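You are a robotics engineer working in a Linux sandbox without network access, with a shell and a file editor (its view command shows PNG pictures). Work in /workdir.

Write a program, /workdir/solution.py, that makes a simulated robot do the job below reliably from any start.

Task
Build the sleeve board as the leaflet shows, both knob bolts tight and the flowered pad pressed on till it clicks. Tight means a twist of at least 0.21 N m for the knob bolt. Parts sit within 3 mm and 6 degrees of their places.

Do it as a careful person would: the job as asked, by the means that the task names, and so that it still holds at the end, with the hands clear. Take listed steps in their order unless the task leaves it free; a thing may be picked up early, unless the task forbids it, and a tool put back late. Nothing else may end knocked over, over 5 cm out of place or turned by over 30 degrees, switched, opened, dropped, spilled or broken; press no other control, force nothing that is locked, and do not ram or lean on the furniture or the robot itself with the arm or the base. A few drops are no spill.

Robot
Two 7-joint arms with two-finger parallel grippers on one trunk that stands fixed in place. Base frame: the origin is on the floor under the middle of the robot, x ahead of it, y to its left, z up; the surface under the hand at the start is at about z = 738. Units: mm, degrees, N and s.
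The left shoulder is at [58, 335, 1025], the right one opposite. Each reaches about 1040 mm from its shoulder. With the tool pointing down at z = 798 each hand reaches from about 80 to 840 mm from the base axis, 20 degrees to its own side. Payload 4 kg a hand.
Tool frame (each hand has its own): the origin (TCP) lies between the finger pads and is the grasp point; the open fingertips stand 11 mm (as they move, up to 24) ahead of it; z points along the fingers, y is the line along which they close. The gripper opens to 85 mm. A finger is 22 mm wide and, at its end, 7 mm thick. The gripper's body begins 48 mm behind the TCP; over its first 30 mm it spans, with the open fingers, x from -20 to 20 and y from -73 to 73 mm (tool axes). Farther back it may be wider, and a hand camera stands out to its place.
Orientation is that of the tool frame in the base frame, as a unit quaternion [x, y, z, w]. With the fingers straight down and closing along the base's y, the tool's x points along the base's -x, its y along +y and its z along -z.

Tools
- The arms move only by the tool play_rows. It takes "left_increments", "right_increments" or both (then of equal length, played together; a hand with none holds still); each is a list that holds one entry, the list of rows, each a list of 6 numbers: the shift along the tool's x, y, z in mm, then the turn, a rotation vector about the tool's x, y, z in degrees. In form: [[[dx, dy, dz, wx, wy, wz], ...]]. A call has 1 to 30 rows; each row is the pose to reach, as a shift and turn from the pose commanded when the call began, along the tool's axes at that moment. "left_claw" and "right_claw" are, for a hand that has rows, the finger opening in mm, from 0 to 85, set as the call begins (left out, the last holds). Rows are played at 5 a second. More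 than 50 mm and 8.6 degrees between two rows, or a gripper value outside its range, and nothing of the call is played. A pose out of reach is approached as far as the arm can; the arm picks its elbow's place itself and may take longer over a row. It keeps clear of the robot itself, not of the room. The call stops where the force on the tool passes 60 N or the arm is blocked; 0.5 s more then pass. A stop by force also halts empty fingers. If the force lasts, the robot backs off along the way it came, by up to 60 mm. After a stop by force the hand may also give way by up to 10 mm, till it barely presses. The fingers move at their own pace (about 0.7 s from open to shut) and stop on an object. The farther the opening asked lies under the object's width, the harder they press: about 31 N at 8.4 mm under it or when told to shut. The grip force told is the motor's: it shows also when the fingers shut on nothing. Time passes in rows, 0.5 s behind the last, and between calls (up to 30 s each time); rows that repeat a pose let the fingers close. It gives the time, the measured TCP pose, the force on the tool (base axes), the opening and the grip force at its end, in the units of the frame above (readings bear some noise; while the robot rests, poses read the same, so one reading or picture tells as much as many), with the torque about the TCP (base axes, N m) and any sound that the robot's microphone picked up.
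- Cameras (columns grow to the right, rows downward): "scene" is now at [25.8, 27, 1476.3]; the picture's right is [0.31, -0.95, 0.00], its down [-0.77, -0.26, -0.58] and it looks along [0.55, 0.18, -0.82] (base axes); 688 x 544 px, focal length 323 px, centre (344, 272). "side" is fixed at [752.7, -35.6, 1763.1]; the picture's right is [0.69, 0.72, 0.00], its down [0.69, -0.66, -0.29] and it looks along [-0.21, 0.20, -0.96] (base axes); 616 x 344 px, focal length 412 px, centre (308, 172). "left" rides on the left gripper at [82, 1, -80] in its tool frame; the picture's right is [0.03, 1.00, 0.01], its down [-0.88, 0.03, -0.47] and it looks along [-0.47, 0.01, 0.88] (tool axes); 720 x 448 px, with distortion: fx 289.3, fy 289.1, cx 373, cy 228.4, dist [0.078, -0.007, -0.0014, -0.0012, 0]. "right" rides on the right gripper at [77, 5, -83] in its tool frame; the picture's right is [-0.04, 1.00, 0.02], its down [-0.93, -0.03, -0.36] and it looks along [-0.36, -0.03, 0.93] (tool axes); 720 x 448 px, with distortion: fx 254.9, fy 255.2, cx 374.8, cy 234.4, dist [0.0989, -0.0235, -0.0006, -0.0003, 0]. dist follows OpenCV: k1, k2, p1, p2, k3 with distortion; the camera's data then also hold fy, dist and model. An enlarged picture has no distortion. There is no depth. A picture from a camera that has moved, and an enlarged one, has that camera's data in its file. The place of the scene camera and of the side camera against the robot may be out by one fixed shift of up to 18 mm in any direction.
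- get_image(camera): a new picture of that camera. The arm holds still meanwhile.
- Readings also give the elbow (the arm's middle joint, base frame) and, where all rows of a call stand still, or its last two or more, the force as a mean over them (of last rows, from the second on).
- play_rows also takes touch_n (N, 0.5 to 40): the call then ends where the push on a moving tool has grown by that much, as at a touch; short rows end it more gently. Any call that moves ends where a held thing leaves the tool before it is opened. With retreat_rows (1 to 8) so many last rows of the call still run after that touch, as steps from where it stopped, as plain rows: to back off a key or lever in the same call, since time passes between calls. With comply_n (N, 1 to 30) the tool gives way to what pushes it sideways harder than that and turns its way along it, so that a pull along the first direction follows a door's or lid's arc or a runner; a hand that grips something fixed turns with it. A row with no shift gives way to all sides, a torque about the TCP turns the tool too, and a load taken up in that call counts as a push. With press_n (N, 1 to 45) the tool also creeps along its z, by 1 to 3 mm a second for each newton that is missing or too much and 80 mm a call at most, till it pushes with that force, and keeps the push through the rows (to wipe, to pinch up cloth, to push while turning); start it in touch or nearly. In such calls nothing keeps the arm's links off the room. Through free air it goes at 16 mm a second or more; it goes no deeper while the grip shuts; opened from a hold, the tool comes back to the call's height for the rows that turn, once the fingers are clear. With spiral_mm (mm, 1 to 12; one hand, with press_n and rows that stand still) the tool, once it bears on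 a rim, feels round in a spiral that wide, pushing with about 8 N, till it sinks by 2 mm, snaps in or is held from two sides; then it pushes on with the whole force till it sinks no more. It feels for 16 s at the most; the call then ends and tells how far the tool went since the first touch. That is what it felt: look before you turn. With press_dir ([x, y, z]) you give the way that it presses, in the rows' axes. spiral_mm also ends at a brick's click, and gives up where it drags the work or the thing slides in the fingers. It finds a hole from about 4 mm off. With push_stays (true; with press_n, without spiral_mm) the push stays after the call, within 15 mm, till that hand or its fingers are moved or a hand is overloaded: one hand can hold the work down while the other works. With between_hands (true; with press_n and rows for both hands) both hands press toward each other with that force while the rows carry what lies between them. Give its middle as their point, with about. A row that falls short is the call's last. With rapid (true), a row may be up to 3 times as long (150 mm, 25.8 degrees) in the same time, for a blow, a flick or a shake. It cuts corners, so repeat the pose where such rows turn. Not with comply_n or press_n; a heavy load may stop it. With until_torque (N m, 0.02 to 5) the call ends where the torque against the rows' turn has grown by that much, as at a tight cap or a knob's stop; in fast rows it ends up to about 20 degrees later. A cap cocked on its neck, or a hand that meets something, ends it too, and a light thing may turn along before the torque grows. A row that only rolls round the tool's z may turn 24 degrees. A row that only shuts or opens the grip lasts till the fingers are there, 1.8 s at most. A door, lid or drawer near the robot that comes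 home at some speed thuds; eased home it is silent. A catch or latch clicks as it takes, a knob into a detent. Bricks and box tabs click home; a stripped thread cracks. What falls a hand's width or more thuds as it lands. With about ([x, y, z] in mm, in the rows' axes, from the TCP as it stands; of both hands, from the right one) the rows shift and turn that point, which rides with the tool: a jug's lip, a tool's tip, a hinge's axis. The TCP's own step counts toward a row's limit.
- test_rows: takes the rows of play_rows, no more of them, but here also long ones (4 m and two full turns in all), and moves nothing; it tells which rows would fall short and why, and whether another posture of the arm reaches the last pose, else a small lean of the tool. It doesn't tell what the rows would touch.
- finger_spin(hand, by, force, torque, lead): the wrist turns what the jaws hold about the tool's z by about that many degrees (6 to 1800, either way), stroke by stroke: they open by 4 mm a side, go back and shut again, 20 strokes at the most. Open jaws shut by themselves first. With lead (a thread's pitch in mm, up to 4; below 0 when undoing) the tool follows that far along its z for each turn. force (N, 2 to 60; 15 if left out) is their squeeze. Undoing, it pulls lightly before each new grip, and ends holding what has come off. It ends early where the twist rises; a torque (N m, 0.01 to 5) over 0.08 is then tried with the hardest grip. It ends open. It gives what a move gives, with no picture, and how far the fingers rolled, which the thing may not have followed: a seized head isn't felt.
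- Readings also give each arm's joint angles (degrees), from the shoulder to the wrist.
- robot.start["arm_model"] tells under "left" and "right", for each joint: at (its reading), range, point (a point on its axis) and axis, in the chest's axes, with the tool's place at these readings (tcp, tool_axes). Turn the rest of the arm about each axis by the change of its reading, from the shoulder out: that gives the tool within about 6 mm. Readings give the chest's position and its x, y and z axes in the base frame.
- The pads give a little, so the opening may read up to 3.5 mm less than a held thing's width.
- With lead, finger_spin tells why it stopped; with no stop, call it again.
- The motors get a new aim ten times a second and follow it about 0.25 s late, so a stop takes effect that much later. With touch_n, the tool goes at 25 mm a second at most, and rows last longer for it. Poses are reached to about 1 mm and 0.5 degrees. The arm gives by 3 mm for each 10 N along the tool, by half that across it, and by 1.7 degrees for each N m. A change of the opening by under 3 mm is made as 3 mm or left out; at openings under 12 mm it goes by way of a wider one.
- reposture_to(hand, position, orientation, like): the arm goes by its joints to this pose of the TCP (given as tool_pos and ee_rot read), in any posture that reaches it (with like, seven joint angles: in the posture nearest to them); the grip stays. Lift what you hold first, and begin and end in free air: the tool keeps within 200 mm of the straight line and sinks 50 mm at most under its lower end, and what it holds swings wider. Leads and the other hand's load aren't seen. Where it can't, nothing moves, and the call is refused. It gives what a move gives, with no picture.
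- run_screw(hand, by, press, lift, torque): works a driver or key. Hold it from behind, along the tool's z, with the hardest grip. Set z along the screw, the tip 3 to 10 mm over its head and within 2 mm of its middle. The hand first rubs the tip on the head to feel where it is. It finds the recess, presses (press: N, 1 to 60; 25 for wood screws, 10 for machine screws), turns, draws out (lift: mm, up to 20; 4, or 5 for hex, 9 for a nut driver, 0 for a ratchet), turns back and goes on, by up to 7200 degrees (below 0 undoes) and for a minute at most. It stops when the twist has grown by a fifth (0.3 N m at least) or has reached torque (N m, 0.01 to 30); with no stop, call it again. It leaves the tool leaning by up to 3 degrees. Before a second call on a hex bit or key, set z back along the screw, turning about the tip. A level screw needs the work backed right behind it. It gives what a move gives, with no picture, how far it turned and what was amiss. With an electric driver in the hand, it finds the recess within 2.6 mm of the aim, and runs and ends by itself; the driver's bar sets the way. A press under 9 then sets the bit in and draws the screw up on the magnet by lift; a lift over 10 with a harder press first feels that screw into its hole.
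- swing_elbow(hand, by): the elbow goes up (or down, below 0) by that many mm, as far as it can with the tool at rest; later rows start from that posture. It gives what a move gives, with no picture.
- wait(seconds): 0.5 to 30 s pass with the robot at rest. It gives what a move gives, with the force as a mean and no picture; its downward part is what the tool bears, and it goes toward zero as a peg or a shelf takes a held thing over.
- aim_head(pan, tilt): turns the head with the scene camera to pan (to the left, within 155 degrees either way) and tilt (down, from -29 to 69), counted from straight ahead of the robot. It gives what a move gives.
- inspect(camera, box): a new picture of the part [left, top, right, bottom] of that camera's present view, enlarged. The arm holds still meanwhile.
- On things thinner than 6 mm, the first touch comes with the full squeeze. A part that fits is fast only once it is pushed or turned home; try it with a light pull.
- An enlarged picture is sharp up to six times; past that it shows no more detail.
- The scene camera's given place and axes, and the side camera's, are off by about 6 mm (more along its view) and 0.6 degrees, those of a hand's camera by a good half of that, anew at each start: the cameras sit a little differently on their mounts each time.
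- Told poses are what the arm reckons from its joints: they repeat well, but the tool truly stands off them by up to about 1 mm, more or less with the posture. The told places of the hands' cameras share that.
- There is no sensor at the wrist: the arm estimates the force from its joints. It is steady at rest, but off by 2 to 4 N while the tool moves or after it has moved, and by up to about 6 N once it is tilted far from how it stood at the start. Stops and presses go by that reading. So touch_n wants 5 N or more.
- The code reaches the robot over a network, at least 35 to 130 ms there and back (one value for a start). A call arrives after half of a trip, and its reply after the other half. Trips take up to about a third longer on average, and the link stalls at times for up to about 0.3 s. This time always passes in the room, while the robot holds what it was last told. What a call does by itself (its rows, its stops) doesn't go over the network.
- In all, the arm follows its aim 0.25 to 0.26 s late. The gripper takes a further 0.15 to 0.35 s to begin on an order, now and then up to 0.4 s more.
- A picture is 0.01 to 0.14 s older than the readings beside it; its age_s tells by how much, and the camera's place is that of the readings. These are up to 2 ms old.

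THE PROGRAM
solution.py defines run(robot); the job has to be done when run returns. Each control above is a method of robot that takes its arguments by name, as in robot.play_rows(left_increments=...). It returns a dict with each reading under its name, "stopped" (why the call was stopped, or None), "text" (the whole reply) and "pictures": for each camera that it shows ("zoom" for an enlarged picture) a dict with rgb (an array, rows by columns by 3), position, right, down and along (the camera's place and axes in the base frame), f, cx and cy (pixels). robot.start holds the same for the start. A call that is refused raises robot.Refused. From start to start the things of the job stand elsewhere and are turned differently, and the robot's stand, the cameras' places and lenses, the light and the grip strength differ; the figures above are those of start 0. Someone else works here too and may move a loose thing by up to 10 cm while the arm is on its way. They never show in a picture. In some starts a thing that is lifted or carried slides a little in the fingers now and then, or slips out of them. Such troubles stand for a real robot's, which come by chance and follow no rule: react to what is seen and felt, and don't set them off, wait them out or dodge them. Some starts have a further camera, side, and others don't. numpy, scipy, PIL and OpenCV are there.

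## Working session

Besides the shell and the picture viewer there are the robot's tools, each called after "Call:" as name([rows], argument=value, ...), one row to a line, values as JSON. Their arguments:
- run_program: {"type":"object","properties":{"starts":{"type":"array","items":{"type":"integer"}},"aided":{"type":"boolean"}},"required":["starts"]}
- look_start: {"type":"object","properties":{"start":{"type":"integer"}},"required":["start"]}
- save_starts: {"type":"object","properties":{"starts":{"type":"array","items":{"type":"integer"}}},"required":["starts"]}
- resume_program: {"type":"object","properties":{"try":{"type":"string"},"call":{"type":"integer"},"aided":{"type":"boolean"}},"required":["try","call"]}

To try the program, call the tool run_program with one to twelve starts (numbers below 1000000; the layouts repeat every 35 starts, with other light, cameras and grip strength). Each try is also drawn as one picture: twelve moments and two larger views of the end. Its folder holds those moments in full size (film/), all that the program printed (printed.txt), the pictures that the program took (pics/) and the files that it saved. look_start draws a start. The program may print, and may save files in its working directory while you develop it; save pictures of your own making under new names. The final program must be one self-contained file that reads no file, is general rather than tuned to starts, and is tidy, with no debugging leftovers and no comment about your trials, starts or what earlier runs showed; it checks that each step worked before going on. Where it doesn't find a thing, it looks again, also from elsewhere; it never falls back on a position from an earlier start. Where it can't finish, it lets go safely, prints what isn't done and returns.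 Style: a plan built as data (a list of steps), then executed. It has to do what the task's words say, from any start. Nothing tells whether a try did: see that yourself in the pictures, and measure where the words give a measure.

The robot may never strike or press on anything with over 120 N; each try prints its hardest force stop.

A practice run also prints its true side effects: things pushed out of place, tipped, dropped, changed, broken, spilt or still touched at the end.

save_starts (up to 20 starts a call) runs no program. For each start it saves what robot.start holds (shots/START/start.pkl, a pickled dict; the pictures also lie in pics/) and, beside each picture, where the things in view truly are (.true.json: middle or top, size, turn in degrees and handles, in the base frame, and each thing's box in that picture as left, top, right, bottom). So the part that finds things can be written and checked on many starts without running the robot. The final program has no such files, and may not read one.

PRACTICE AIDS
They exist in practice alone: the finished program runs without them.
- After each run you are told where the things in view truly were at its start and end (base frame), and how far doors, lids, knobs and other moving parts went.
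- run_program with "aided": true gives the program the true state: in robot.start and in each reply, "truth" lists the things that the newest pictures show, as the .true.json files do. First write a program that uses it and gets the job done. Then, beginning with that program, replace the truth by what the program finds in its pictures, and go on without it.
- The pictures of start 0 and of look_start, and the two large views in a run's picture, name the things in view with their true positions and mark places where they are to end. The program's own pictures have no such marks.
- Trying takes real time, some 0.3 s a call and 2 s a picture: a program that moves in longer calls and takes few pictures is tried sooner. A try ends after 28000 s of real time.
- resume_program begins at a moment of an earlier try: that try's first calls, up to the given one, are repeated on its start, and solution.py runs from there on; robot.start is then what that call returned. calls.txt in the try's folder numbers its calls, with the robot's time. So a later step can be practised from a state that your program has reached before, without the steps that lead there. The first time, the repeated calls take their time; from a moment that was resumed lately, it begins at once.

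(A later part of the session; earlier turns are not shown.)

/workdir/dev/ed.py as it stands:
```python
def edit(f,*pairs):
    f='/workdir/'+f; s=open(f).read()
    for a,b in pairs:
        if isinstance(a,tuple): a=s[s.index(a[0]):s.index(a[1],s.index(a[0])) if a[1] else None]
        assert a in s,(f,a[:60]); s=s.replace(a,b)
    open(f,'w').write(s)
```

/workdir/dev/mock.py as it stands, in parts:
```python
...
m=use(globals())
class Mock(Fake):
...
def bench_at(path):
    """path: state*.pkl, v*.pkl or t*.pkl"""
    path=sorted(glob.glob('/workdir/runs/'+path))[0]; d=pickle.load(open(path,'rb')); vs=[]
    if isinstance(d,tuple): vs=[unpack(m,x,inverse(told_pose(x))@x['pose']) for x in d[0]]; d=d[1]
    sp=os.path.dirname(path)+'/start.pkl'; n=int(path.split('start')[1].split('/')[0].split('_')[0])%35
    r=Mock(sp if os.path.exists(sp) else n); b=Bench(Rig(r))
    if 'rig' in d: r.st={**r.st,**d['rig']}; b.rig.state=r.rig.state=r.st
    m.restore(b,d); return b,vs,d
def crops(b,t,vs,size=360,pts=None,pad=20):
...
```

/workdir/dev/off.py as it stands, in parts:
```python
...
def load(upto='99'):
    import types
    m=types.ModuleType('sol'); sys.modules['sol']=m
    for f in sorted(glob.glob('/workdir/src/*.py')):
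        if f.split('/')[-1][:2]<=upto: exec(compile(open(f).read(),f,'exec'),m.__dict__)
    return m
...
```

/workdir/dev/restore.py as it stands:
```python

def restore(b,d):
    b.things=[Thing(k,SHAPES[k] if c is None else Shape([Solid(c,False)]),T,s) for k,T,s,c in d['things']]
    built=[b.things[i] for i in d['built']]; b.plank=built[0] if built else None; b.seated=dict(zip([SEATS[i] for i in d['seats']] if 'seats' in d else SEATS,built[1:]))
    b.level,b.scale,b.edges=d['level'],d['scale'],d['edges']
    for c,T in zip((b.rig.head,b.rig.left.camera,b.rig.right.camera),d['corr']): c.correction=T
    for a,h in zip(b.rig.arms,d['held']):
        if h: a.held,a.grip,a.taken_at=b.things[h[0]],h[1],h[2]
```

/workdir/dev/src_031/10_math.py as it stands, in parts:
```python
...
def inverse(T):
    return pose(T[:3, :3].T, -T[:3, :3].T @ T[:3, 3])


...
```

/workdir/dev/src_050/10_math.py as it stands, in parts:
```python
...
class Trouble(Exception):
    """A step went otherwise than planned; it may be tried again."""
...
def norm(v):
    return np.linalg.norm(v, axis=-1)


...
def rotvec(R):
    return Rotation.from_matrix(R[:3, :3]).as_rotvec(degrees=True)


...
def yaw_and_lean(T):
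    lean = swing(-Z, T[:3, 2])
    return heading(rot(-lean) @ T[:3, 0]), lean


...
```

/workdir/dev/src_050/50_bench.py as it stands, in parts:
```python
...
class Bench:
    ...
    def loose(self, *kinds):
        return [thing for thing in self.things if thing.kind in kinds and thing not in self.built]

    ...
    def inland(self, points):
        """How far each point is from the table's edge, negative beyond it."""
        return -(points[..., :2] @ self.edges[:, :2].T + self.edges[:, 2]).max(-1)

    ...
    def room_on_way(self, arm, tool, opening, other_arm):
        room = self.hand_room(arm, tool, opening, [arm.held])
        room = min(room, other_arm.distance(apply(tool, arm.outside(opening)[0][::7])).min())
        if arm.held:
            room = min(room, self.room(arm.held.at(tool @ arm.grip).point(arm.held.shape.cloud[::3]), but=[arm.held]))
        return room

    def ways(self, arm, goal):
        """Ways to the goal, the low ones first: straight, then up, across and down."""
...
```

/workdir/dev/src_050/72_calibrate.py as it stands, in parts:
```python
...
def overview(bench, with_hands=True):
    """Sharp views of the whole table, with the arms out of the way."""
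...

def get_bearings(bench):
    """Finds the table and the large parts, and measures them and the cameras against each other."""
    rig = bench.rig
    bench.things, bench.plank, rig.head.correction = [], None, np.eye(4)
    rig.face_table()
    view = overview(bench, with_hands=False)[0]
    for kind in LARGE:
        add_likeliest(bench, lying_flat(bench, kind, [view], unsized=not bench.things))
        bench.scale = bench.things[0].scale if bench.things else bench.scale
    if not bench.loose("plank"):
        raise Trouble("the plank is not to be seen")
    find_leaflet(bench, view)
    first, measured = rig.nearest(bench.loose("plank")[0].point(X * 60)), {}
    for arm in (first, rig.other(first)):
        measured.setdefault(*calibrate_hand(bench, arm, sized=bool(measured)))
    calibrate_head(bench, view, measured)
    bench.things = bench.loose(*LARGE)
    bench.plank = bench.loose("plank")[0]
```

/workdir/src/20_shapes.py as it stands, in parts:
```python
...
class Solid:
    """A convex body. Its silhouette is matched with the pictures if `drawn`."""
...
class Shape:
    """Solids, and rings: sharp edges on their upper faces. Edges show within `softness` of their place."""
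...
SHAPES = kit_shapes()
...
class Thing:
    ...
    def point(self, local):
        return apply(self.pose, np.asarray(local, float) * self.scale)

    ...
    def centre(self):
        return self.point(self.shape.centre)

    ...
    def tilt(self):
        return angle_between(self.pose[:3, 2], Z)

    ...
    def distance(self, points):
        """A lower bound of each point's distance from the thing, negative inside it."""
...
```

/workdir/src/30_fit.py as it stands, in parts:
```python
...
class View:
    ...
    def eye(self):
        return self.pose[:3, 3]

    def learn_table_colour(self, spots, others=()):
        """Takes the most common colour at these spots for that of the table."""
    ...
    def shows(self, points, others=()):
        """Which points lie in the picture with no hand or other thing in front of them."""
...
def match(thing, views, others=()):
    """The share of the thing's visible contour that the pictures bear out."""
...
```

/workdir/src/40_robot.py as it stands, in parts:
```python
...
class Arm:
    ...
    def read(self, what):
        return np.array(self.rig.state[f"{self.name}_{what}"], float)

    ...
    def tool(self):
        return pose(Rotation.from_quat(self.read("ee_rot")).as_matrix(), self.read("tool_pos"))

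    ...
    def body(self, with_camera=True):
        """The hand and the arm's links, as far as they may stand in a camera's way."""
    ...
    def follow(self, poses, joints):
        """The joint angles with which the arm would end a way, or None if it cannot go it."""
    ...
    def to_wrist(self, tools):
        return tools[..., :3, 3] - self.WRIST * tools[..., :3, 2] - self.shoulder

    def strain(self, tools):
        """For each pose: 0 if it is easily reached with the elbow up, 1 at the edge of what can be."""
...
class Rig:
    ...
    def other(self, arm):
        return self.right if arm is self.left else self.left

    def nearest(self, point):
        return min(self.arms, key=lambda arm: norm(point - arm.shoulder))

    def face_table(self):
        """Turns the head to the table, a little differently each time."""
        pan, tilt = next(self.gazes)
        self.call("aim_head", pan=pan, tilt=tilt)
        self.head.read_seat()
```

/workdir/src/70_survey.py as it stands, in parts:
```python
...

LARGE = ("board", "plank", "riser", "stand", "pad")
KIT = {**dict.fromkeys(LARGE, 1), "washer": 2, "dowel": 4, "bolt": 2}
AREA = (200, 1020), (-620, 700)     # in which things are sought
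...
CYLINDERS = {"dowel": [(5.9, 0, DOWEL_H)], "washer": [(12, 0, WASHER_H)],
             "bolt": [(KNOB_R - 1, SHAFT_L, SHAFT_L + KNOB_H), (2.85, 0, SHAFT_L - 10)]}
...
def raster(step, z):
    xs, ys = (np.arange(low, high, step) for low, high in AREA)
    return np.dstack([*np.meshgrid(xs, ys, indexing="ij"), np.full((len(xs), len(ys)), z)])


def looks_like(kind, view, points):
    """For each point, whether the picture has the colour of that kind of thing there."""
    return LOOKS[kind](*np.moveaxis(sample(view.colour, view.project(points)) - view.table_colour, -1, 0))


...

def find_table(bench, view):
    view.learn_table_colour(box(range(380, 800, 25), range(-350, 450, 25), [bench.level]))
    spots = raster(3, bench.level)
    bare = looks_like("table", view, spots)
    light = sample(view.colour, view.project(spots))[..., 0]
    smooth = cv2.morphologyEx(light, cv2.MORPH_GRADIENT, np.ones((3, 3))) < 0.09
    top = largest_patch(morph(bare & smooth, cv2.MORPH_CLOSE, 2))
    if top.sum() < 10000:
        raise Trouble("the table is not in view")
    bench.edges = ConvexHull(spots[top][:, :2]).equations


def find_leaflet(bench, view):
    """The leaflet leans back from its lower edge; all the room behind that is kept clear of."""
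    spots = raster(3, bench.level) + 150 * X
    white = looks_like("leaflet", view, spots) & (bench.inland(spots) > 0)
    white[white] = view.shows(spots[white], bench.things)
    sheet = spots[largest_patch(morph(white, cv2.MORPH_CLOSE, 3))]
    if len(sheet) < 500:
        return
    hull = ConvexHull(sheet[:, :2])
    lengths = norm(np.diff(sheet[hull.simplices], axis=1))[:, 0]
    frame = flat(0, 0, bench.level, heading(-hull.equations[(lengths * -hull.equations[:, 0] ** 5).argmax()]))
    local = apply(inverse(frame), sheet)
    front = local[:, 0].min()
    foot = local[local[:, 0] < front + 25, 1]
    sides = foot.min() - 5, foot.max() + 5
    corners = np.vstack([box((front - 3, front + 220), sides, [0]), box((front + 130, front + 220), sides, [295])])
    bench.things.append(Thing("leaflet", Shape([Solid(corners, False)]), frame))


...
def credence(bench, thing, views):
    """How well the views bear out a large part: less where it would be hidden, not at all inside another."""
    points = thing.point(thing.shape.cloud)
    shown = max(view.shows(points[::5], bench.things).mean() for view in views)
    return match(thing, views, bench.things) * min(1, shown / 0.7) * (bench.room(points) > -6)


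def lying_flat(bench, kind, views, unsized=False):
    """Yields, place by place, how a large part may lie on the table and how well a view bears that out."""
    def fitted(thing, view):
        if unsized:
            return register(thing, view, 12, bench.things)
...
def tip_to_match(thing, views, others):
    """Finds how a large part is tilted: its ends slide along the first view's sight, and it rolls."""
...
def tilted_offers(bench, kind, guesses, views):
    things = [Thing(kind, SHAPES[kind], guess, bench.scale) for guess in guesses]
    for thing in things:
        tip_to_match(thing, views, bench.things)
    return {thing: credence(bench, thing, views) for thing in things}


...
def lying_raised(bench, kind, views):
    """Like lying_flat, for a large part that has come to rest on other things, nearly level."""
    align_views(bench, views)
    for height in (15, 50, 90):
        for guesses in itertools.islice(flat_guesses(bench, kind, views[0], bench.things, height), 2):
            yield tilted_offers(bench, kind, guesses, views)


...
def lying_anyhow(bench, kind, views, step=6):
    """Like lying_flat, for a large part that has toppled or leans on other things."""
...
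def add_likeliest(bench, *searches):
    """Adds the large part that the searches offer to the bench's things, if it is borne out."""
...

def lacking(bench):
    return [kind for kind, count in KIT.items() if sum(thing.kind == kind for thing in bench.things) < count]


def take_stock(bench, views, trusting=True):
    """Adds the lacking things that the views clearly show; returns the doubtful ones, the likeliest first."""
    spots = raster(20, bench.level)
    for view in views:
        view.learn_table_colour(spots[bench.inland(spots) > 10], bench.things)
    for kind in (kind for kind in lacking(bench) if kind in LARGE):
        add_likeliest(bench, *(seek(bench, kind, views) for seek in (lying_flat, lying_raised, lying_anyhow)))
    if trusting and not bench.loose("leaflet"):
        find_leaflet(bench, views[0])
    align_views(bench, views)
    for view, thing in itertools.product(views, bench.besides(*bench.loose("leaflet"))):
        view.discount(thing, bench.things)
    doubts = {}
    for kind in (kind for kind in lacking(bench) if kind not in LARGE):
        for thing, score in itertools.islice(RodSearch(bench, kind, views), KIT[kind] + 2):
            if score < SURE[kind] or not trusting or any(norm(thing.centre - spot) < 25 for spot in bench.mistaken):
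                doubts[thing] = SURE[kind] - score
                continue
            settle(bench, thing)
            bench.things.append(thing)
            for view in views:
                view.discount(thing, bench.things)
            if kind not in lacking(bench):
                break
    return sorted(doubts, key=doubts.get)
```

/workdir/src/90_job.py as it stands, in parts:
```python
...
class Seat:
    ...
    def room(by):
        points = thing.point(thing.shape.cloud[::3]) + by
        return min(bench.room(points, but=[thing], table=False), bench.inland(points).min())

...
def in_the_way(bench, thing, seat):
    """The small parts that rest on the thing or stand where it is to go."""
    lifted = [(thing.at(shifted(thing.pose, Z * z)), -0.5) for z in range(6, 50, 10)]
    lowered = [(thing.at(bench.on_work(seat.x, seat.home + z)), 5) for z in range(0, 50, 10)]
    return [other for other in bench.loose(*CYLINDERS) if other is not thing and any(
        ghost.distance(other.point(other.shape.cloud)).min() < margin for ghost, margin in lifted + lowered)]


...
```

```bash
cd /workdir && grep -E 'stock|TROUBLE' runs/058_start220/log.txt | cut -c1-300; cat > /tmp/e.py <<'EOF'
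from ed import edit
edit('src/70_survey.py',
('''    """The leaflet leans back from its lower edge; all the room behind that is kept clear of."""
    spots = raster(3, bench.level) + 150 * X
''',
'''    """The leaflet leans back from its lower edge; all the room behind that is kept clear of.

    What was taken for a part there is only one of its pictures.
    """
    bench.things = bench.loose(*LARGE)
    spots = raster(3, bench.level) + 150 * X
'''),
('''    bench.things.append(Thing("leaflet", Shape([Solid(corners, False)]), frame))
''',
'''    leaflet = Thing("leaflet", Shape([Solid(corners, False)]), frame)
    bench.things = [thing for thing in bench.things if leaflet.distance(thing.centre[None])[0] > 0] + [leaflet]
'''),
('''    """How well the views bear out a large part: less where it would be hidden, not at all inside another."""
    points = thing.point(thing.shape.cloud)
    shown = max(view.shows(points[::5], bench.things).mean() for view in views)
    return match(thing, views, bench.things) * min(1, shown / 0.7) * (bench.room(points) > -6)
''',
'''    """How well the views bear out a large part: less where it would be hidden, not at all inside another.

    The pad has the outline of the board's end, so its white cloth has to show as well.
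    """
    points = thing.point(thing.shape.cloud)
    shown, view = max(((view.shows(points[::5], bench.things), view) for view in views), key=lambda pair: pair[0].sum())
    white = looks_like("leaflet", view, points[::5]) & shown
    possible = bench.room(points) > -6 and (thing.kind != "pad" or white.sum() > 0.2 * shown.sum())
    return match(thing, views, bench.things) * min(1, shown.mean() / 0.7) * possible
'''),
('''    for kind in (kind for kind in lacking(bench) if kind in LARGE):
        add_likeliest(bench, *(seek(bench, kind, views) for seek in (lying_flat, lying_raised, lying_anyhow)))
    if trusting and not bench.loose("leaflet"):
        find_leaflet(bench, views[0])
''',
'''    for kind in lacking(bench, LARGE):
        add_likeliest(bench, *(seek(bench, kind, views) for seek in (lying_flat, lying_raised, lying_anyhow)))
'''),
('''def lacking(bench):
    return [kind for kind, count in KIT.items() if sum(thing.kind == kind for thing in bench.things) < count]
''',
'''def lacking(bench, kinds=tuple(KIT)):
    return [kind for kind in kinds if sum(thing.kind == kind for thing in bench.things) < KIT[kind]]
'''),
('''    for kind in (kind for kind in lacking(bench) if kind not in LARGE):
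''','''    for kind in lacking(bench, SMALL):
'''),
('''LARGE = ("board", "plank", "riser", "stand", "pad")
''','''LARGE, SMALL = ("board", "plank", "riser", "stand", "pad"), ("washer", "dowel", "bolt")
'''))
edit('src/90_job.py',('bench.loose(*CYLINDERS)','bench.loose(*SMALL)'))
edit('src/72_calibrate.py',
('''def get_bearings(bench):
''',
'''def find_roughly(bench, view):
    """Finds the large parts and the leaflet while the kit's size is not yet known; returns the plank."""
    bench.things, bench.plank = [], None
    for _ in range(2):
        for kind in lacking(bench, LARGE):
            add_likeliest(bench, lying_flat(bench, kind, [view], unsized=not bench.loose(*LARGE)))
            bench.scale = next((thing.scale for thing in bench.loose(*LARGE)), bench.scale)
        find_leaflet(bench, view)
    if not bench.loose("plank"):
        raise Trouble("the plank is not to be seen")
    return bench.loose("plank")[0]


def get_bearings(bench):
'''),
(('''    bench.things, bench.plank, rig.head.correction = [], None, np.eye(4)
''','''    for arm in (first, rig.other(first)):
'''),
'''    rig.head.correction = np.eye(4)
    rig.face_table()
    view = overview(bench, with_hands=False)[0]
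    plank = find_roughly(bench, view)
    first, measured = rig.nearest(plank.point(X * 60)), {}
'''),
('''    bench.things = bench.loose(*LARGE)
    bench.plank = bench.loose("plank")[0]
''',
'''    find_table(bench, view)
    find_leaflet(bench, view)
    bench.plank = plank
'''))
EOF
cat dev/ed.py; dev/py /tmp/e.py; sed -n '/^def find_roughly/,$p' src/72_calibrate.py; grep -n 'def use' -A14 dev/off.py
```

```text
[77] stock board[467.4 260.1 760.8] y88.1 t0.1 riser[699.8 454.8 777.5] y122.6 t0.0 stand[ 491.4 -214.7  769.1] y-101.0 t0.1 pad[889.8 -75.2 758. ] y72.5 t0.0 leaflet[918.9  17.5 897.1] y-14.9 t0.0 washer[ 497.6 -182.8  790.1] y0.0 t0.0 washer[ 485.4 -247.   790.2] y0.0 t0.0 dowel[ 623.2 -202.1  768
[725] TROUBLE no hand can take the pad as it lies | snap_on bring fetch 50.0 56.4
[751] stock stand[ 491.3 -214.7  769.1] y-101.0 t0.1 pad[706.8  -5.6 758. ] y59.3 t0.1 | lacking [] 0
def edit(f,*pairs):
    f='/workdir/'+f; s=open(f).read()
    for a,b in pairs:
        if isinstance(a,tuple): a=s[s.index(a[0]):s.index(a[1],s.index(a[0])) if a[1] else None]
        assert a in s,(f,a[:60]); s=s.replace(a,b)
    open(f,'w').write(s)
def find_roughly(bench, view):
    """Finds the large parts and the leaflet while the kit's size is not yet known; returns the plank."""
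    bench.things, bench.plank = [], None
    for _ in range(2):
        for kind in lacking(bench, LARGE):
            add_likeliest(bench, lying_flat(bench, kind, [view], unsized=not bench.loose(*LARGE)))
            bench.scale = next((thing.scale for thing in bench.loose(*LARGE)), bench.scale)
        find_leaflet(bench, view)
    if not bench.loose("plank"):
        raise Trouble("the plank is not to be seen")
    return bench.loose("plank")[0]


def get_bearings(bench):
    """Finds the table and the large parts, and measures them and the cameras against each other."""
    rig = bench.rig
    rig.head.correction = np.eye(4)
    rig.face_table()
    view = overview(bench, with_hands=False)[0]
    plank = find_roughly(bench, view)
    first, measured = rig.nearest(plank.point(X * 60)), {}
    for arm in (first, rig.other(first)):
        measured.setdefault(*calibrate_hand(bench, arm, sized=bool(measured)))
    calibrate_head(bench, view, measured)
    find_table(bench, view)
    find_leaflet(bench, view)
    bench.plank = plank
15:def use(g,upto='99'):
16-    m=load(upto); g.update({k:v for k,v in m.__dict__.items() if not k.startswith('__')}); return m
17-def pic(path):
18-    import json,cv2
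19-    d=json.load(open(path+'.json')); d['rgb']=cv2.imread(path+'.png')[:,:,::-1].copy(); return d
20-def draw(v,things,k=1,col=(0,255,0)):
21-    import cv2
22-    im=cv2.resize(np.clip(v.rgb,0,255).astype(np.uint8),None,fx=k,fy=k,interpolation=cv2.INTER_CUBIC)
23-    for t in things:
24-        for a,b in (v.project(v.contour(t,things)[0])+.5)*k-.5: im[int(round(b)),int(round(a))]=col
25-    return im[:,:,::-1].copy()
26-def unpack(m,d,corr=None):
27-    import cv2
28-    d=dict(d); d['rgb']=cv2.imdecode(d['rgb'],1)
29-    v=m.View(d,np.eye(4) if corr is None else corr,d['slack'],[m.Thing('hand',m.Shape([m.Solid(c) for c in cs]),p) for p,cs in d['hands']])
```

```bash
cd /workdir && cat > dev/first.py <<'EOF'
"""replays the first survey of recorded runs"""
from mock import *
import time
runs=[r for p in sys.argv[2:] for r in sorted(glob.glob('/workdir/runs/'+p))]
for run in runs[int(sys.argv[1])::2]:
    r=os.path.basename(run)
    st=sorted(glob.glob(run+'/stock*.pkl')); s2=sorted(glob.glob(run+'/state*_02.pkl'))
    if not st or not s2: continue
    t0=time.time()
    b,vs,d=bench_at(r+'/'+os.path.basename(st[0])); b2,_,_=bench_at(r+'/'+os.path.basename(s2[0]))
    def cmp(b,tol): 
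        return [(k,'-' if not c else c[0].centre.round().tolist(),'was',t.centre.round().tolist()) for k in (*LARGE,'leaflet') for t in b2.things if t.kind==k for c in [[u for u in b.things if u.kind==k]] if not c or norm(c[0].centre-t.centre)>tol*(1+(k=='leaflet')) or (k!='stand' and norm(rotvec(inverse(t.pose)@c[0].pose))>5)]
    keep=b.things,b.plank,b.level,b.scale,vs[0].pose
    vs[0].pose=vs[0].told; b.level,b.scale=738,0.96
    find_table(b,vs[0]); find_roughly(b,vs[0]); rough=cmp(b,45)
    b.things,b.plank,b.level,b.scale,vs[0].pose=keep
    plank,b.plank=b.plank,None
    find_table(b,vs[0]); find_leaflet(b,vs[0]); b.plank=plank
    b.things=[plank]+b.loose('leaflet')
    take_stock(b,vs)
    print(r,'rough',rough,'fine',cmp(b,4),'lacking',lacking(b),'%.0fs'%(time.time()-t0),flush=True)
EOF
(dev/py dev/first.py 0 '058*' '050*' '031*' '030*' '028*' '026*' > /tmp/f0.txt 2>&1 &) ; dev/py dev/first.py 1 '058*' '050*' '031*' '030*' '028*' '026*' > /tmp/f1.txt 2>&1; sleep 20; sort /tmp/f0.txt /tmp/f1.txt
```

```text
Still running in the background as job /tmp/bash_jobs.1000/75e8182a0c91 (pid 24038).
```

```bash
cd /workdir && for s in 216 217; do grep -B12 -A6 -E 'TROUBLE (repos|the left arm)' runs/058_start$s/log.txt | cut -c1-260; echo; done; sort /tmp/f0.txt /tmp/f1.txt
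```

```text
[518]   measure_grip washer[549.3 215.9 856.2] y135.8 t0.1  m0.95 0.91 0.95
[518]    grip change [-0.02 -0.17 -1.26] [-0.11 -0.09  0.04] plank [ 0.8  -1.02  0.  ] open 21.4
[521]   measure_grip washer[549.  214.7 840.6] y135.4 t0.2  m0.96 0.95 0.96
[521]    grip change [-0.16  0.29 -0.23] [ 0.22 -0.04  0.34] plank [-0.08 -0.25  0.  ] open 21.4
[526]   push [4.73 5.  ] [ 1.  -0.8 -0.3] 0.1,0.1,0.0:1,-1,1 0.1,0.1,0.0:1,-1,3 0.1,0.1,-0.1:-0,-2,6 0.2,0.1,-0.1:0,-2,4
[531]   measure_seated washer[548.1 215.4 829.2] y135.2 t0.1  m0.94 0.95 0.95 0.92
[531]    seated True [ 0.06 -1.04  0.01]
[531] STEP 10 put the first knob bolt in cpu 113
[536]   ! swing_elbow ['left hand out of reach, approached as far as the arm can: row 1']
[538]   locate bolt[ 472.7 -114.9  749.6] y142.5 t82.2  m0.87 0.82 0.91
[544] picked bolt left cost 0.4 lean 40 open 27.7 of 27.0 F 29.2 
[544] NOWAY left
[547] TROUBLE reposture_to was refused: it found no way there; nothing moved | bring travel rest reposture call 27.7 35.5
[547] RECOVER
[550]   ! swing_elbow ['left hand out of reach, approached as far as the arm can: row 1']
[576]    rod 0.73 bolt[ 476.1 -114.2  750.3] y141.9 t82.9
[576]    rod 0.54 bolt[649.3  58.3 751.8] y-89.6 t82.1
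[576]    rod 0.53 bolt[631.2  25.7 763.4] y-92.9 t80.3
[576]    rod 0.44 bolt[1019.   411.2  769.2] y-148.7 t57.2

[518]    grip change [-0.49 -0.02 -0.76] [ 0.14 -0.71 -0.18] plank [-0.14 -0.74  0.  ] open 22.0
[522]   measure_grip washer[448.3  69.  838.6] y0.8 t0.5  m0.90 0.59 1.00 0.80
[522]    grip change [0.08 0.07 0.1 ] [ 0.06 -0.13  0.21] plank [ 0.16 -0.11  0.  ] open 22.0
[530]   push [5.66 5.  ] [-0.8  0.7 -0.1] -0.8,-0.3,-2.2:-0,0,1 0.4,-0.4,-3.0:-1,-0,2 0.4,0.0,-3.1:-1,-1,5 0.3,0.1,-3.1:-0,-1,8 -0.3,0.4,-3.0:-1,-0,2
[535]   measure_seated washer[447.9  68.9 827.6] y0.4 t0.1  m0.94 0.91 0.94 0.98
[535]    seated True [0.16 0.13 0.01]
[535] STEP 10 put the first knob bolt in cpu 102
[540]   locate bolt[300.1 -25.3 747.3] y40.2 t82.2  m0.75 0.66 0.85 0.74
[546] picked bolt left cost 0.1 lean 10 open 27.6 of 27.2 F 36.9 {'makeshift': True}
[554]   locate bolt[ 312.3 -121.5  747.3] y74.9 t82.2  m0.59 0.42 0.66 0.62
[562] picked bolt left cost 0.1 lean 40 open 27.6 of 27.2 F 36.7 
[562] NOWAY left
[566] TROUBLE the left arm finds no free way | bring travel 27.6 85.0
[566] RECOVER
[594]    rod 0.67 bolt[ 312.6 -121.9  746.9] y74.0 t82.2
[594]    rod 0.66 bolt[ 543.5 -247.6  747.5] y137.5 t82.7
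[594] stock stand[ 412.  -185.2  757.7] y-92.8 t0.1 pad[270.3 236.5 746.7] y79.0 t0.1 bolt[ 312.6 -121.9  747.3] y74.0 t82.2 bolt[ 543.5 -247.6  747.4] y137.5 t82.2 | lacking [] 0
[599]   measure_seated washer[446.9  13.1 827.4] y-9.1 t0.2  m0.96 0.93 0.96 0.97
[599]    seated True [-0.05  0.19 -0.12]

031_start187 rough [] fine [] lacking [] 38s
031_start188 rough [] fine [] lacking [] 37s
031_start191 rough [] fine [] lacking [] 36s
050_start196 rough [] fine [] lacking [] 41s
050_start197 rough [] fine [] lacking [] 46s
050_start198 rough [] fine [] lacking [] 39s
050_start199 rough [('stand', '-', 'was', [576.0, -183.0, 763.0])] fine [] lacking [] 46s
050_start200 rough [] fine [] lacking [] 41s
050_start202 rough [] fine [] lacking [] 41s
050_start203 rough [] fine [] lacking [] 37s
050_start205 rough [] fine [] lacking [] 34s
050_start207 rough [] fine [] lacking [] 38s
050_start208 rough [] fine [] lacking [] 38s
050_start209 rough [] fine [] lacking ['washer'] 43s
058_start210 rough [] fine [] lacking [] 41s
058_start211 rough [] fine [] lacking [] 43s
058_start212 rough [] fine [] lacking [] 42s
058_start213 rough [] fine [] lacking ['washer', 'bolt'] 69s
058_start214 rough [] fine [] lacking ['bolt'] 60s
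058_start215 rough [('pad', [529.0, 132.0, 747.0], 'was', [1004.0, -215.0, 757.0])] fine [('pad', [552.0, 118.0, 758.0], 'was', [1004.0, -215.0, 757.0])] lacking ['dowel'] 65s
058_start216 rough [] fine [] lacking [] 41s
058_start217 rough [] fine [] lacking [] 43s
058_start218 rough [] fine [] lacking [] 39s
058_start219 rough [] fine [] lacking [] 43s
058_start220 rough [('pad', [712.0, -4.0, 746.0], 'was', [890.0, -75.0, 758.0])] fine [('pad', [707.0, -6.0, 758.0], 'was', [890.0, -75.0, 758.0])] lacking [] 47s
058_start221 rough [] fine [] lacking ['dowel'] 51s
```

```bash
cd /workdir && cat > /tmp/a.py <<'EOF'
from mock import *
for p in('058_start216/way*','058_start217/way*'):
    b,_,d=bench_at(p); arm=getattr(b.rig,d['arm']); goal=d['goal']
    print(p,'joints',arm.joints,'elbow',arm.read('elbow'),'\nlimits',arm.limits.T)
    print(' tool',arm.tool[:3,3],yaw_and_lean(arm.tool),'goal',goal[:3,3],yaw_and_lean(goal),'strain',arm.strain(np.array([arm.tool,goal])),'wrist',arm.to_wrist(arm.tool),arm.to_wrist(goal))
    other=b.rig.other(arm).body()
    for k,way in enumerate(b.ways(arm,goal)):
        if k%6 not in (0,3): continue
        rooms=np.array([b.room_on_way(arm,T,arm.opening,other) for T in way])
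        q=arm.joints; n=0
        for T in way:
            q2=arm.follow([T],q)
            if q2 is None: break
            q=q2; n+=1
        print('  way',k,len(way),'room',rooms.min().round(),'follow',n,q.round())
    print(' watch',arm.watch_joints.round())
EOF
dev/py /tmp/a.py; grep -A3 'STEP 10' runs/058_start21[67]/log.txt | grep -E 'picked|STEP' | cut -c1-200
```

```text
058_start216/way* joints [  79.4   44.4   36.3  123.5 -153.6   22.8  129.2] elbow [ 121.1   39.  1323. ] 
limits [[-175. -126. -175.    2. -175. -117. -175.]
 [ 175.  126.  175.  145.  175.  117.  175.]]
 tool [432.7 -84.3 811. ] (np.float64(-37.44766531640526), array([-24.04, -31.59,   0.  ])) goal [542.25 257.13 959.81] (np.float64(-82.50106271644715), array([42.19,  5.43, -0.  ])) strain [0.33 0.  ] wrist [ 215.41 -294.45   24.11] [ 509.07 -280.39  162.82]
  way 0 23 room -6.0 follow 10 [  27.   33.  -20.  102. -144.  -44.  168.]
  way 3 28 room 21.0 follow 12 [  35.   22.  -12.  103. -154.  -39.  166.]
  way 6 68 room 16.0 follow 13 [  59.   33.   16.  116. -168.   -6.  101.]
  way 9 73 room 23.0 follow 18 [  58.   21.   14.  109. -170.  -25.  106.]
  way 12 28 room 24.0 follow 11 [  34.   28.  -16.  108. -147.  -46.  168.]
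  way 15 33 room 24.0 follow 13 [  40.   20.  -10.  107. -155.  -42.  167.]
  way 18 73 room 24.0 follow 12 [  65.   33.   20.  120. -168.   -3.  103.]
  way 21 78 room 24.0 follow 19 [  65.   19.   19.  112. -170.  -26.   99.]
 watch [-44.  14.  35.  96. -30.  98. -41.]
058_start217/way* joints [ -8.7  70.9 -72.  117.9  78.7  25.6   1.9] elbow [ 449.9  399.1 1168.1] 
limits [[-175. -126. -175.    2. -175. -117. -175.]
 [ 175.  126.  175.  145.  175.  117.  175.]]
 tool [325.3 -72.7 807.5] (np.float64(-104.79585555318435), array([-38.68,  10.53,   0.  ])) goal [443.86  -0.21 957.88] (np.float64(-104.8938590568817), array([ 40.67, -10.89,   0.  ])) strain [0.   0.26] wrist [ 317.46 -210.43   19.56] [ 329.96 -530.83  162.78]
  way 0 16 room 8.0 follow 13 [ 33.  57. -58.  65.  57. 108.  21.]
  way 3 21 room 20.0 follow 18 [ 32.  57. -61.  64.  58. 111.  22.]
  way 6 76 room -1.0 follow 44 [  39.   38.  -20.   85.   19.   65. -169.]
  way 9 81 room 22.0 follow 49 [  38.   35.  -22.   80.   19.   74. -168.]
  way 12 16 room 8.0 follow 13 [ 33.  57. -58.  65.  57. 108.  21.]
  way 15 21 room 20.0 follow 18 [ 32.  57. -61.  64.  58. 111.  22.]
  way 18 76 room -1.0 follow 44 [  39.   38.  -20.   85.   19.   65. -169.]
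  way 21 81 room 22.0 follow 49 [  38.   35.  -22.   80.   19.   74. -168.]
 watch [-44.  14.  35.  96. -30.  98. -41.]
runs/058_start216/log.txt:[531] STEP 10 put the first knob bolt in cpu 113
runs/058_start216/log.txt-[544] picked bolt left cost 0.4 lean 40 open 27.7 of 27.0 F 29.2 
runs/058_start216/log.txt:[585] STEP 10 put the first knob bolt in cpu 141
runs/058_start216/log.txt-[595] picked bolt left cost 1.1 lean 30 open 27.7 of 27.0 F 28.9 
runs/058_start217/log.txt:[535] STEP 10 put the first knob bolt in cpu 102
runs/058_start217/log.txt-[546] picked bolt left cost 0.1 lean 10 open 27.6 of 27.2 F 36.9 {'makeshift': True}
runs/058_start217/log.txt:[602] STEP 10 put the first knob bolt in cpu 140
runs/058_start217/log.txt-[613] picked bolt left cost 1.1 lean 30 open 28.1 of 27.2 F 36.2 
```

```bash
cd /workdir && sleep 60; sort /tmp/f0.txt /tmp/f1.txt | grep -v '^05' | grep -v 'rough \[\] fine \[\] lacking \[\]'; cat /tmp/f0.txt /tmp/f1.txt | wc -l; grep -h -o -E '^\[[0-9]+\] stock .*' /dev/null; for f in runs/0[2-5]*/log.txt; do grep -E '^\[[0-9]+\] stock ' $f | grep -o -E '^\[[0-9]+\]|(pad|board|riser)\[[^]]*\] y[-0-9.]+ t([2-9]|[1-9][0-9]+)\.[0-9]' | tr '\n' ' ' | grep -E 'pad|board|riser' | sed "s|^|$f |"; done; cat dev/raised.py | head -30
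```

```text
026_start108 rough [] fine [] lacking ['washer', 'bolt'] 73s
026_start109 rough [] fine [] lacking ['bolt'] 58s
026_start119 rough [] fine [] lacking ['bolt'] 65s
026_start122 rough [] fine [] lacking ['dowel', 'bolt'] 58s
028_start157 rough [] fine [] lacking ['dowel', 'bolt'] 81s
030_start185 rough [('stand', '-', 'was', [493.0, -214.0, 769.0])] fine [] lacking [] 52s
47
runs/030_start181/log.txt [74] [170] [486] board[561.1 133.2 824.7] y-81.4 t5.4 
runs/030_start186/log.txt [75] [483] board[582.   61.8 832.8] y-101.0 t5.4 [553] board[581.9  62.2 832.8] y-101.2 t5.4 [923] 
runs/036_start190/log.txt [41] pad[475.7  -4.1 758.6] y-102.5 t8.3 [64] pad[467.1 -71.6 759.3] y-2.9 t17.9 [87] pad[467.3 -71.7 759.8] y-1.1 t16.2 [110] pad[477.7   6.5 758.5] y-102.8 t8.9 [133] [161] [187] [213] 
runs/039_start190/log.txt [41] pad[421.4 166.6 807.5] y171.3 t29.6 [78] [116] [152] [186] [219] 
runs/040_start194/log.txt [41] [59] [71] [86] riser[437.7 131.4 761.4] y-8.8 t114.0 [130] riser[445.5 179.1 763.7] y-38.4 t99.4 [178] [232] riser[393.1 192.4 773.7] y-135.9 t12.4 [275] riser[497.5 102.9 768.9] y-8.8 t90.6 [324] riser[469.4 107.6 761.5] y-17.2 t67.7 [645] riser[459.7 182.8 816. ] y103.7 t90.1 
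runs/058_start215/log.txt [77] [113] [142] [168] [530] [543] [556] [572] pad[561.1 205.1 815.8] y152.9 t32.5 [601] [614] [627] [643] pad[584.  266.8 800.8] y-5.8 t17.4 [672] [685] [698] [714] pad[583.3 266.7 801.7] y-5.6 t17.9 [743] [756] [769] [785] pad[584.  267.1 800.8] y-5.2 t18.9 [814] pad[869.   -3.6 834.7] y-11.9 t21.1 [1167] 
from mock import *
import time
ims=[]
for a in sys.argv[1:]:
    p,kind=a.split('=')
    b,vs,d=bench_at(p); print(p)
    f=credence; tp=tip_to_match
    def g(b,t,v):
        r=f(b,t,v)
        if t.kind==kind and (len(v)>1 or r>.55): print('  ',len(v),t.centre.round(),round(heading(t.pose[:3,0])),round(t.tilt),'%.2f'%r,[round(match(t,[x],b.things),2) for x in vs],getattr(t,'was',''))
        return r
    def h(t,*a): t.was=(t.centre.round().tolist(),round(heading(t.pose[:3,0])),round(t.tilt)); tp(t,*a)
    m.credence=g; m.tip_to_match=h
    spots = raster(20, b.level)
    for view in vs: view.learn_table_colour(spots[b.inland(spots) > 10], b.things)
    t0=time.time()
    for k in LARGE:
        if k in lacking(b): add_likeliest(b,lying_flat(b,k,vs),lying_raised(b,k,vs),lying_anyhow(b,k,vs))
    print('  ',round(time.time()-t0), lacking(b))
    if b.loose(kind): ims.append(crops(b,b.loose(kind)[0],vs,300))
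cv2.imwrite('/tmp/o.png',np.vstack(ims))
```

```bash
cd /workdir && cat > dev/cred.py <<'EOF'
from mock import *
import time
ims=[]
for a in sys.argv[2:]:
    p,kind=a.split('=')
    b,vs,d=bench_at(p); seen={}
    def g(b,t,v): seen[t]=credence(b,t,v); return seen[t]
    m.credence=g
    spots = raster(20, b.level)
    for view in vs: view.learn_table_colour(spots[b.inland(spots) > 10], b.things)
    for k in lacking(b,LARGE): add_likeliest(b,lying_flat(b,k,vs),lying_raised(b,k,vs),lying_anyhow(b,k,vs))
    print(p,lacking(b,LARGE),[(t.centre.round().tolist(),round(t.tilt),round(c,2)) for t,c in sorted(seen.items(),key=lambda e:-e[1]) if t.kind==kind][:2],flush=True)
    if b.loose(kind): ims.append(crops(b,b.loose(kind)[0],(vs+vs)[:3],200))
cv2.imwrite(sys.argv[1],np.vstack(ims))
EOF
(dev/py dev/cred.py /tmp/o1.png 040_start194/stock{0086,0130,0232,0275,0324,0645}.pkl=riser 030_start181/stock0486.pkl=board 030_start186/stock0483.pkl=board > /tmp/f0.txt 2>&1 &); dev/py dev/cred.py /tmp/o.png 036_start190/stock00{41,64}.pkl=pad 039_start190/stock0041.pkl=pad 058_start215/stock0{530,572,643,814}.pkl=pad; sleep 45; cat /tmp/f0.txt
```

```text
036_start190/stock0041.pkl [] [([421.0, 167.0, 807.0], 29, np.float64(0.9)), ([429.0, 280.0, 757.0], 0, np.float64(0.7))]
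036_start190/stock0064.pkl [] [([421.0, 167.0, 807.0], 29, np.float64(0.9)), ([510.0, 348.0, 757.0], 0, np.float64(0.74))]
Traceback (most recent call last):
  File "/workdir/dev/cred.py", line 6, in <module>
    b,vs,d=bench_at(p); seen={}
           ~~~~~~~~^^^
  File "/workdir/dev/mock.py", line 39, in bench_at
    r=Mock(sp if os.path.exists(sp) else n); b=Bench(Rig(r))
  File "/workdir/dev/mock.py", line 7, in __init__
    Fake.__init__(s,n); s.st={k:v for k,v in s.start.items() if k!='pictures'}; s.st.update(stopped=None,text=''); s.rig=Rig(Fake(n)); s.rig.state=s.st
                                                                                                                         ~~~^^^^^^^^^
  File "/workdir/src/40_robot.py", line 273, in __init__
    self.left, self.right = self.arms = Arm(self, "left"), Arm(self, "right")
                                        ~~~^^^^^^^^^^^^^^
  File "/workdir/src/40_robot.py", line 100, in __init__
    self.camera = Camera(rig, name, self)
                  ~~~~~~^^^^^^^^^^^^^^^^^
  File "/workdir/src/40_robot.py", line 9, in __init__
    self.read_seat()
    ~~~~~~~~~~~~~~^^
  File "/workdir/src/40_robot.py", line 12, in read_seat
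    picture = self.rig.call("get_image", camera=self.name)["pictures"][self.name]
              ~~~~~~~~~~~~~^^^^^^^^^^^^^^^^^^^^^^^^^^^^^^^
  File "/workdir/src/40_robot.py", line 279, in call
    reply = getattr(self.robot, control)(**arguments)
  File "/workdir/dev/off.py", line 14, in get_image
    def get_image(s,camera): return {'pictures':{camera:s.start['pictures'][camera]}}
                                                        ~~~~~~~~~~~~~~~~~~~^^^^^^^^
KeyError: 'left'Traceback (most recent call last):
  File "/workdir/dev/cred.py", line 6, in <module>
    b,vs,d=bench_at(p); seen={}
           ~~~~~~~~^^^
  File "/workdir/dev/mock.py", line 39, in bench_at
    r=Mock(sp if os.path.exists(sp) else n); b=Bench(Rig(r))
  File "/workdir/dev/mock.py", line 7, in __init__
    Fake.__init__(s,n); s.st={k:v for k,v in s.start.items() if k!='pictures'}; s.st.update(stopped=None,text=''); s.rig=Rig(Fake(n)); s.rig.state=s.st
                                                                                                                         ~~~^^^^^^^^^
  File "/workdir/src/40_robot.py", line 273, in __init__
    self.left, self.right = self.arms = Arm(self, "left"), Arm(self, "right")
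                                        ~~~^^^^^^^^^^^^^^
  File "/workdir/src/40_robot.py", line 100, in __init__
    self.camera = Camera(rig, name, self)
                  ~~~~~~^^^^^^^^^^^^^^^^^
  File "/workdir/src/40_robot.py", line 9, in __init__
    self.read_seat()
    ~~~~~~~~~~~~~~^^
  File "/workdir/src/40_robot.py", line 12, in read_seat
    picture = self.rig.call("get_image", camera=self.name)["pictures"][self.name]
              ~~~~~~~~~~~~~^^^^^^^^^^^^^^^^^^^^^^^^^^^^^^^
  File "/workdir/src/40_robot.py", line 279, in call
    reply = getattr(self.robot, control)(**arguments)
  File "/workdir/dev/off.py", line 14, in get_image
    def get_image(s,camera): return {'pictures':{camera:s.start['pictures'][camera]}}
                                                        ~~~~~~~~~~~~~~~~~~~^^^^^^^^
KeyError: 'left'
```

View /tmp/o.png

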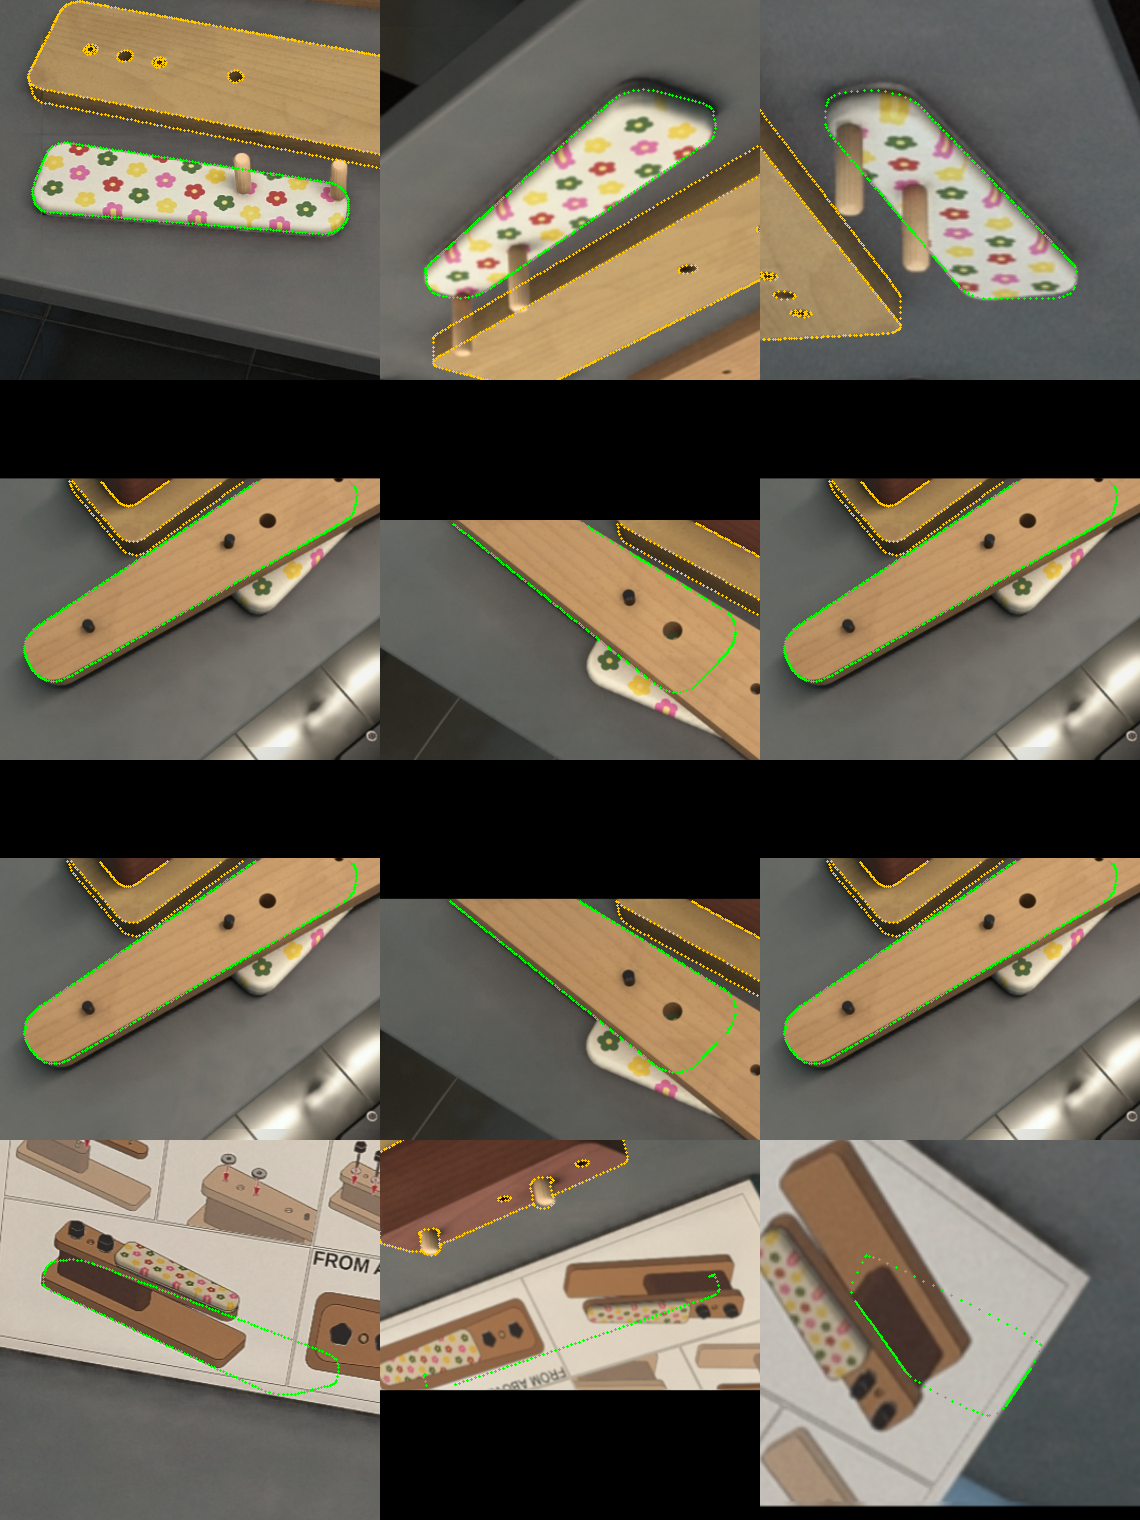

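```bash
cd /workdir && python3 - <<'EOF'
s=open('dev/mock.py').read()
s=s.replace("r=Mock(sp if os.path.exists(sp) else n)","r=Mock(sp if os.path.exists(sp) and {'left','right','scene'}<=set(pickle.load(open(sp,'rb')).get('pictures',())) else n)")
open('dev/mock.py','w').write(s)
EOF
(dev/py dev/cred.py /tmp/o1.png 040_start194/stock{0086,0130,0232,0275,0324,0645}.pkl=riser 030_start181/stock0486.pkl=board 030_start186/stock0483.pkl=board > /tmp/f0.txt 2>&1 &); dev/py dev/cred.py /tmp/o.png 039_start190/stock0041.pkl=pad 058_start215/stock0{530,572,643,814}.pkl=pad; sleep 75; cat /tmp/f0.txt
```

```text
039_start190/stock0041.pkl [] [([421.0, 167.0, 807.0], 30, np.float64(0.91)), ([422.0, 166.0, 809.0], 29, np.float64(0.7))]
058_start215/stock0530.pkl ['pad'] [([557.0, 205.0, 757.0], 0, np.float64(0.31)), ([555.0, 178.0, 757.0], 0, np.float64(0.29))]
058_start215/stock0572.pkl ['pad'] [([555.0, 210.0, 757.0], 0, np.float64(0.29)), ([554.0, 177.0, 757.0], 0, np.float64(0.26))]
058_start215/stock0643.pkl ['pad'] [([555.0, 206.0, 757.0], 0, np.float64(0.29)), ([555.0, 209.0, 757.0], 0, np.float64(0.28))]
058_start215/stock0814.pkl [] [([868.0, -4.0, 835.0], 21, np.float64(0.6)), ([557.0, 204.0, 757.0], 0, np.float64(0.32))]
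040_start194/stock0086.pkl [] [([438.0, 131.0, 761.0], 114, 0.92), ([438.0, 131.0, 761.0], 114, 0.92)]
040_start194/stock0130.pkl [] [([445.0, 179.0, 764.0], 99, 0.94), ([445.0, 179.0, 764.0], 81, 0.91)]
040_start194/stock0232.pkl [] [([393.0, 192.0, 774.0], 12, 0.94), ([393.0, 192.0, 774.0], 13, 0.63)]
040_start194/stock0275.pkl [] [([497.0, 103.0, 769.0], 91, 0.95), ([497.0, 103.0, 769.0], 91, 0.94)]
040_start194/stock0324.pkl [] [([469.0, 108.0, 762.0], 68, 0.88), ([469.0, 108.0, 762.0], 68, 0.84)]
040_start194/stock0645.pkl [] [([459.0, 183.0, 816.0], 90, 0.97), ([459.0, 183.0, 816.0], 90, 0.85)]
030_start181/stock0486.pkl [] [([561.0, 133.0, 825.0], 5, 0.97), ([659.0, 290.0, 751.0], 0, 0.49)]
030_start186/stock0483.pkl [] [([582.0, 61.0, 833.0], 5, 0.96), ([671.0, -127.0, 757.0], 0, 0.37)]
```

```bash
cd /workdir && cat > /tmp/e.py <<'EOF'
from ed import edit
edit('src/70_survey.py',
('''    things = [Thing(kind, SHAPES[kind], guess, bench.scale) for guess in guesses]
    for thing in things:
        tip_to_match(thing, views, bench.things)
    return {thing: credence(bench, thing, views) for thing in things}
''',
'''    """Fits each guess in any tilt. So free a fit finds some edges anywhere; only a good one counts."""
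    offers = {}
    for guess in guesses:
        thing = Thing(kind, SHAPES[kind], guess, bench.scale)
        tip_to_match(thing, views, bench.things)
        offers[thing] = credence(bench, thing, views)
    return {thing: share for thing, share in offers.items() if share > 0.68}
'''))
EOF
dev/py /tmp/e.py; dev/mk.sh && timeout 560 python3 dev/smoke.py 4 2>&1 | tail -5; grep -c CRASH /tmp/smoke/log.txt; dev/mk.sh dev/truth.py dev/trace.py; awk 'length>120' src/*.py
```

```text
The sleeve board is built.
0
```

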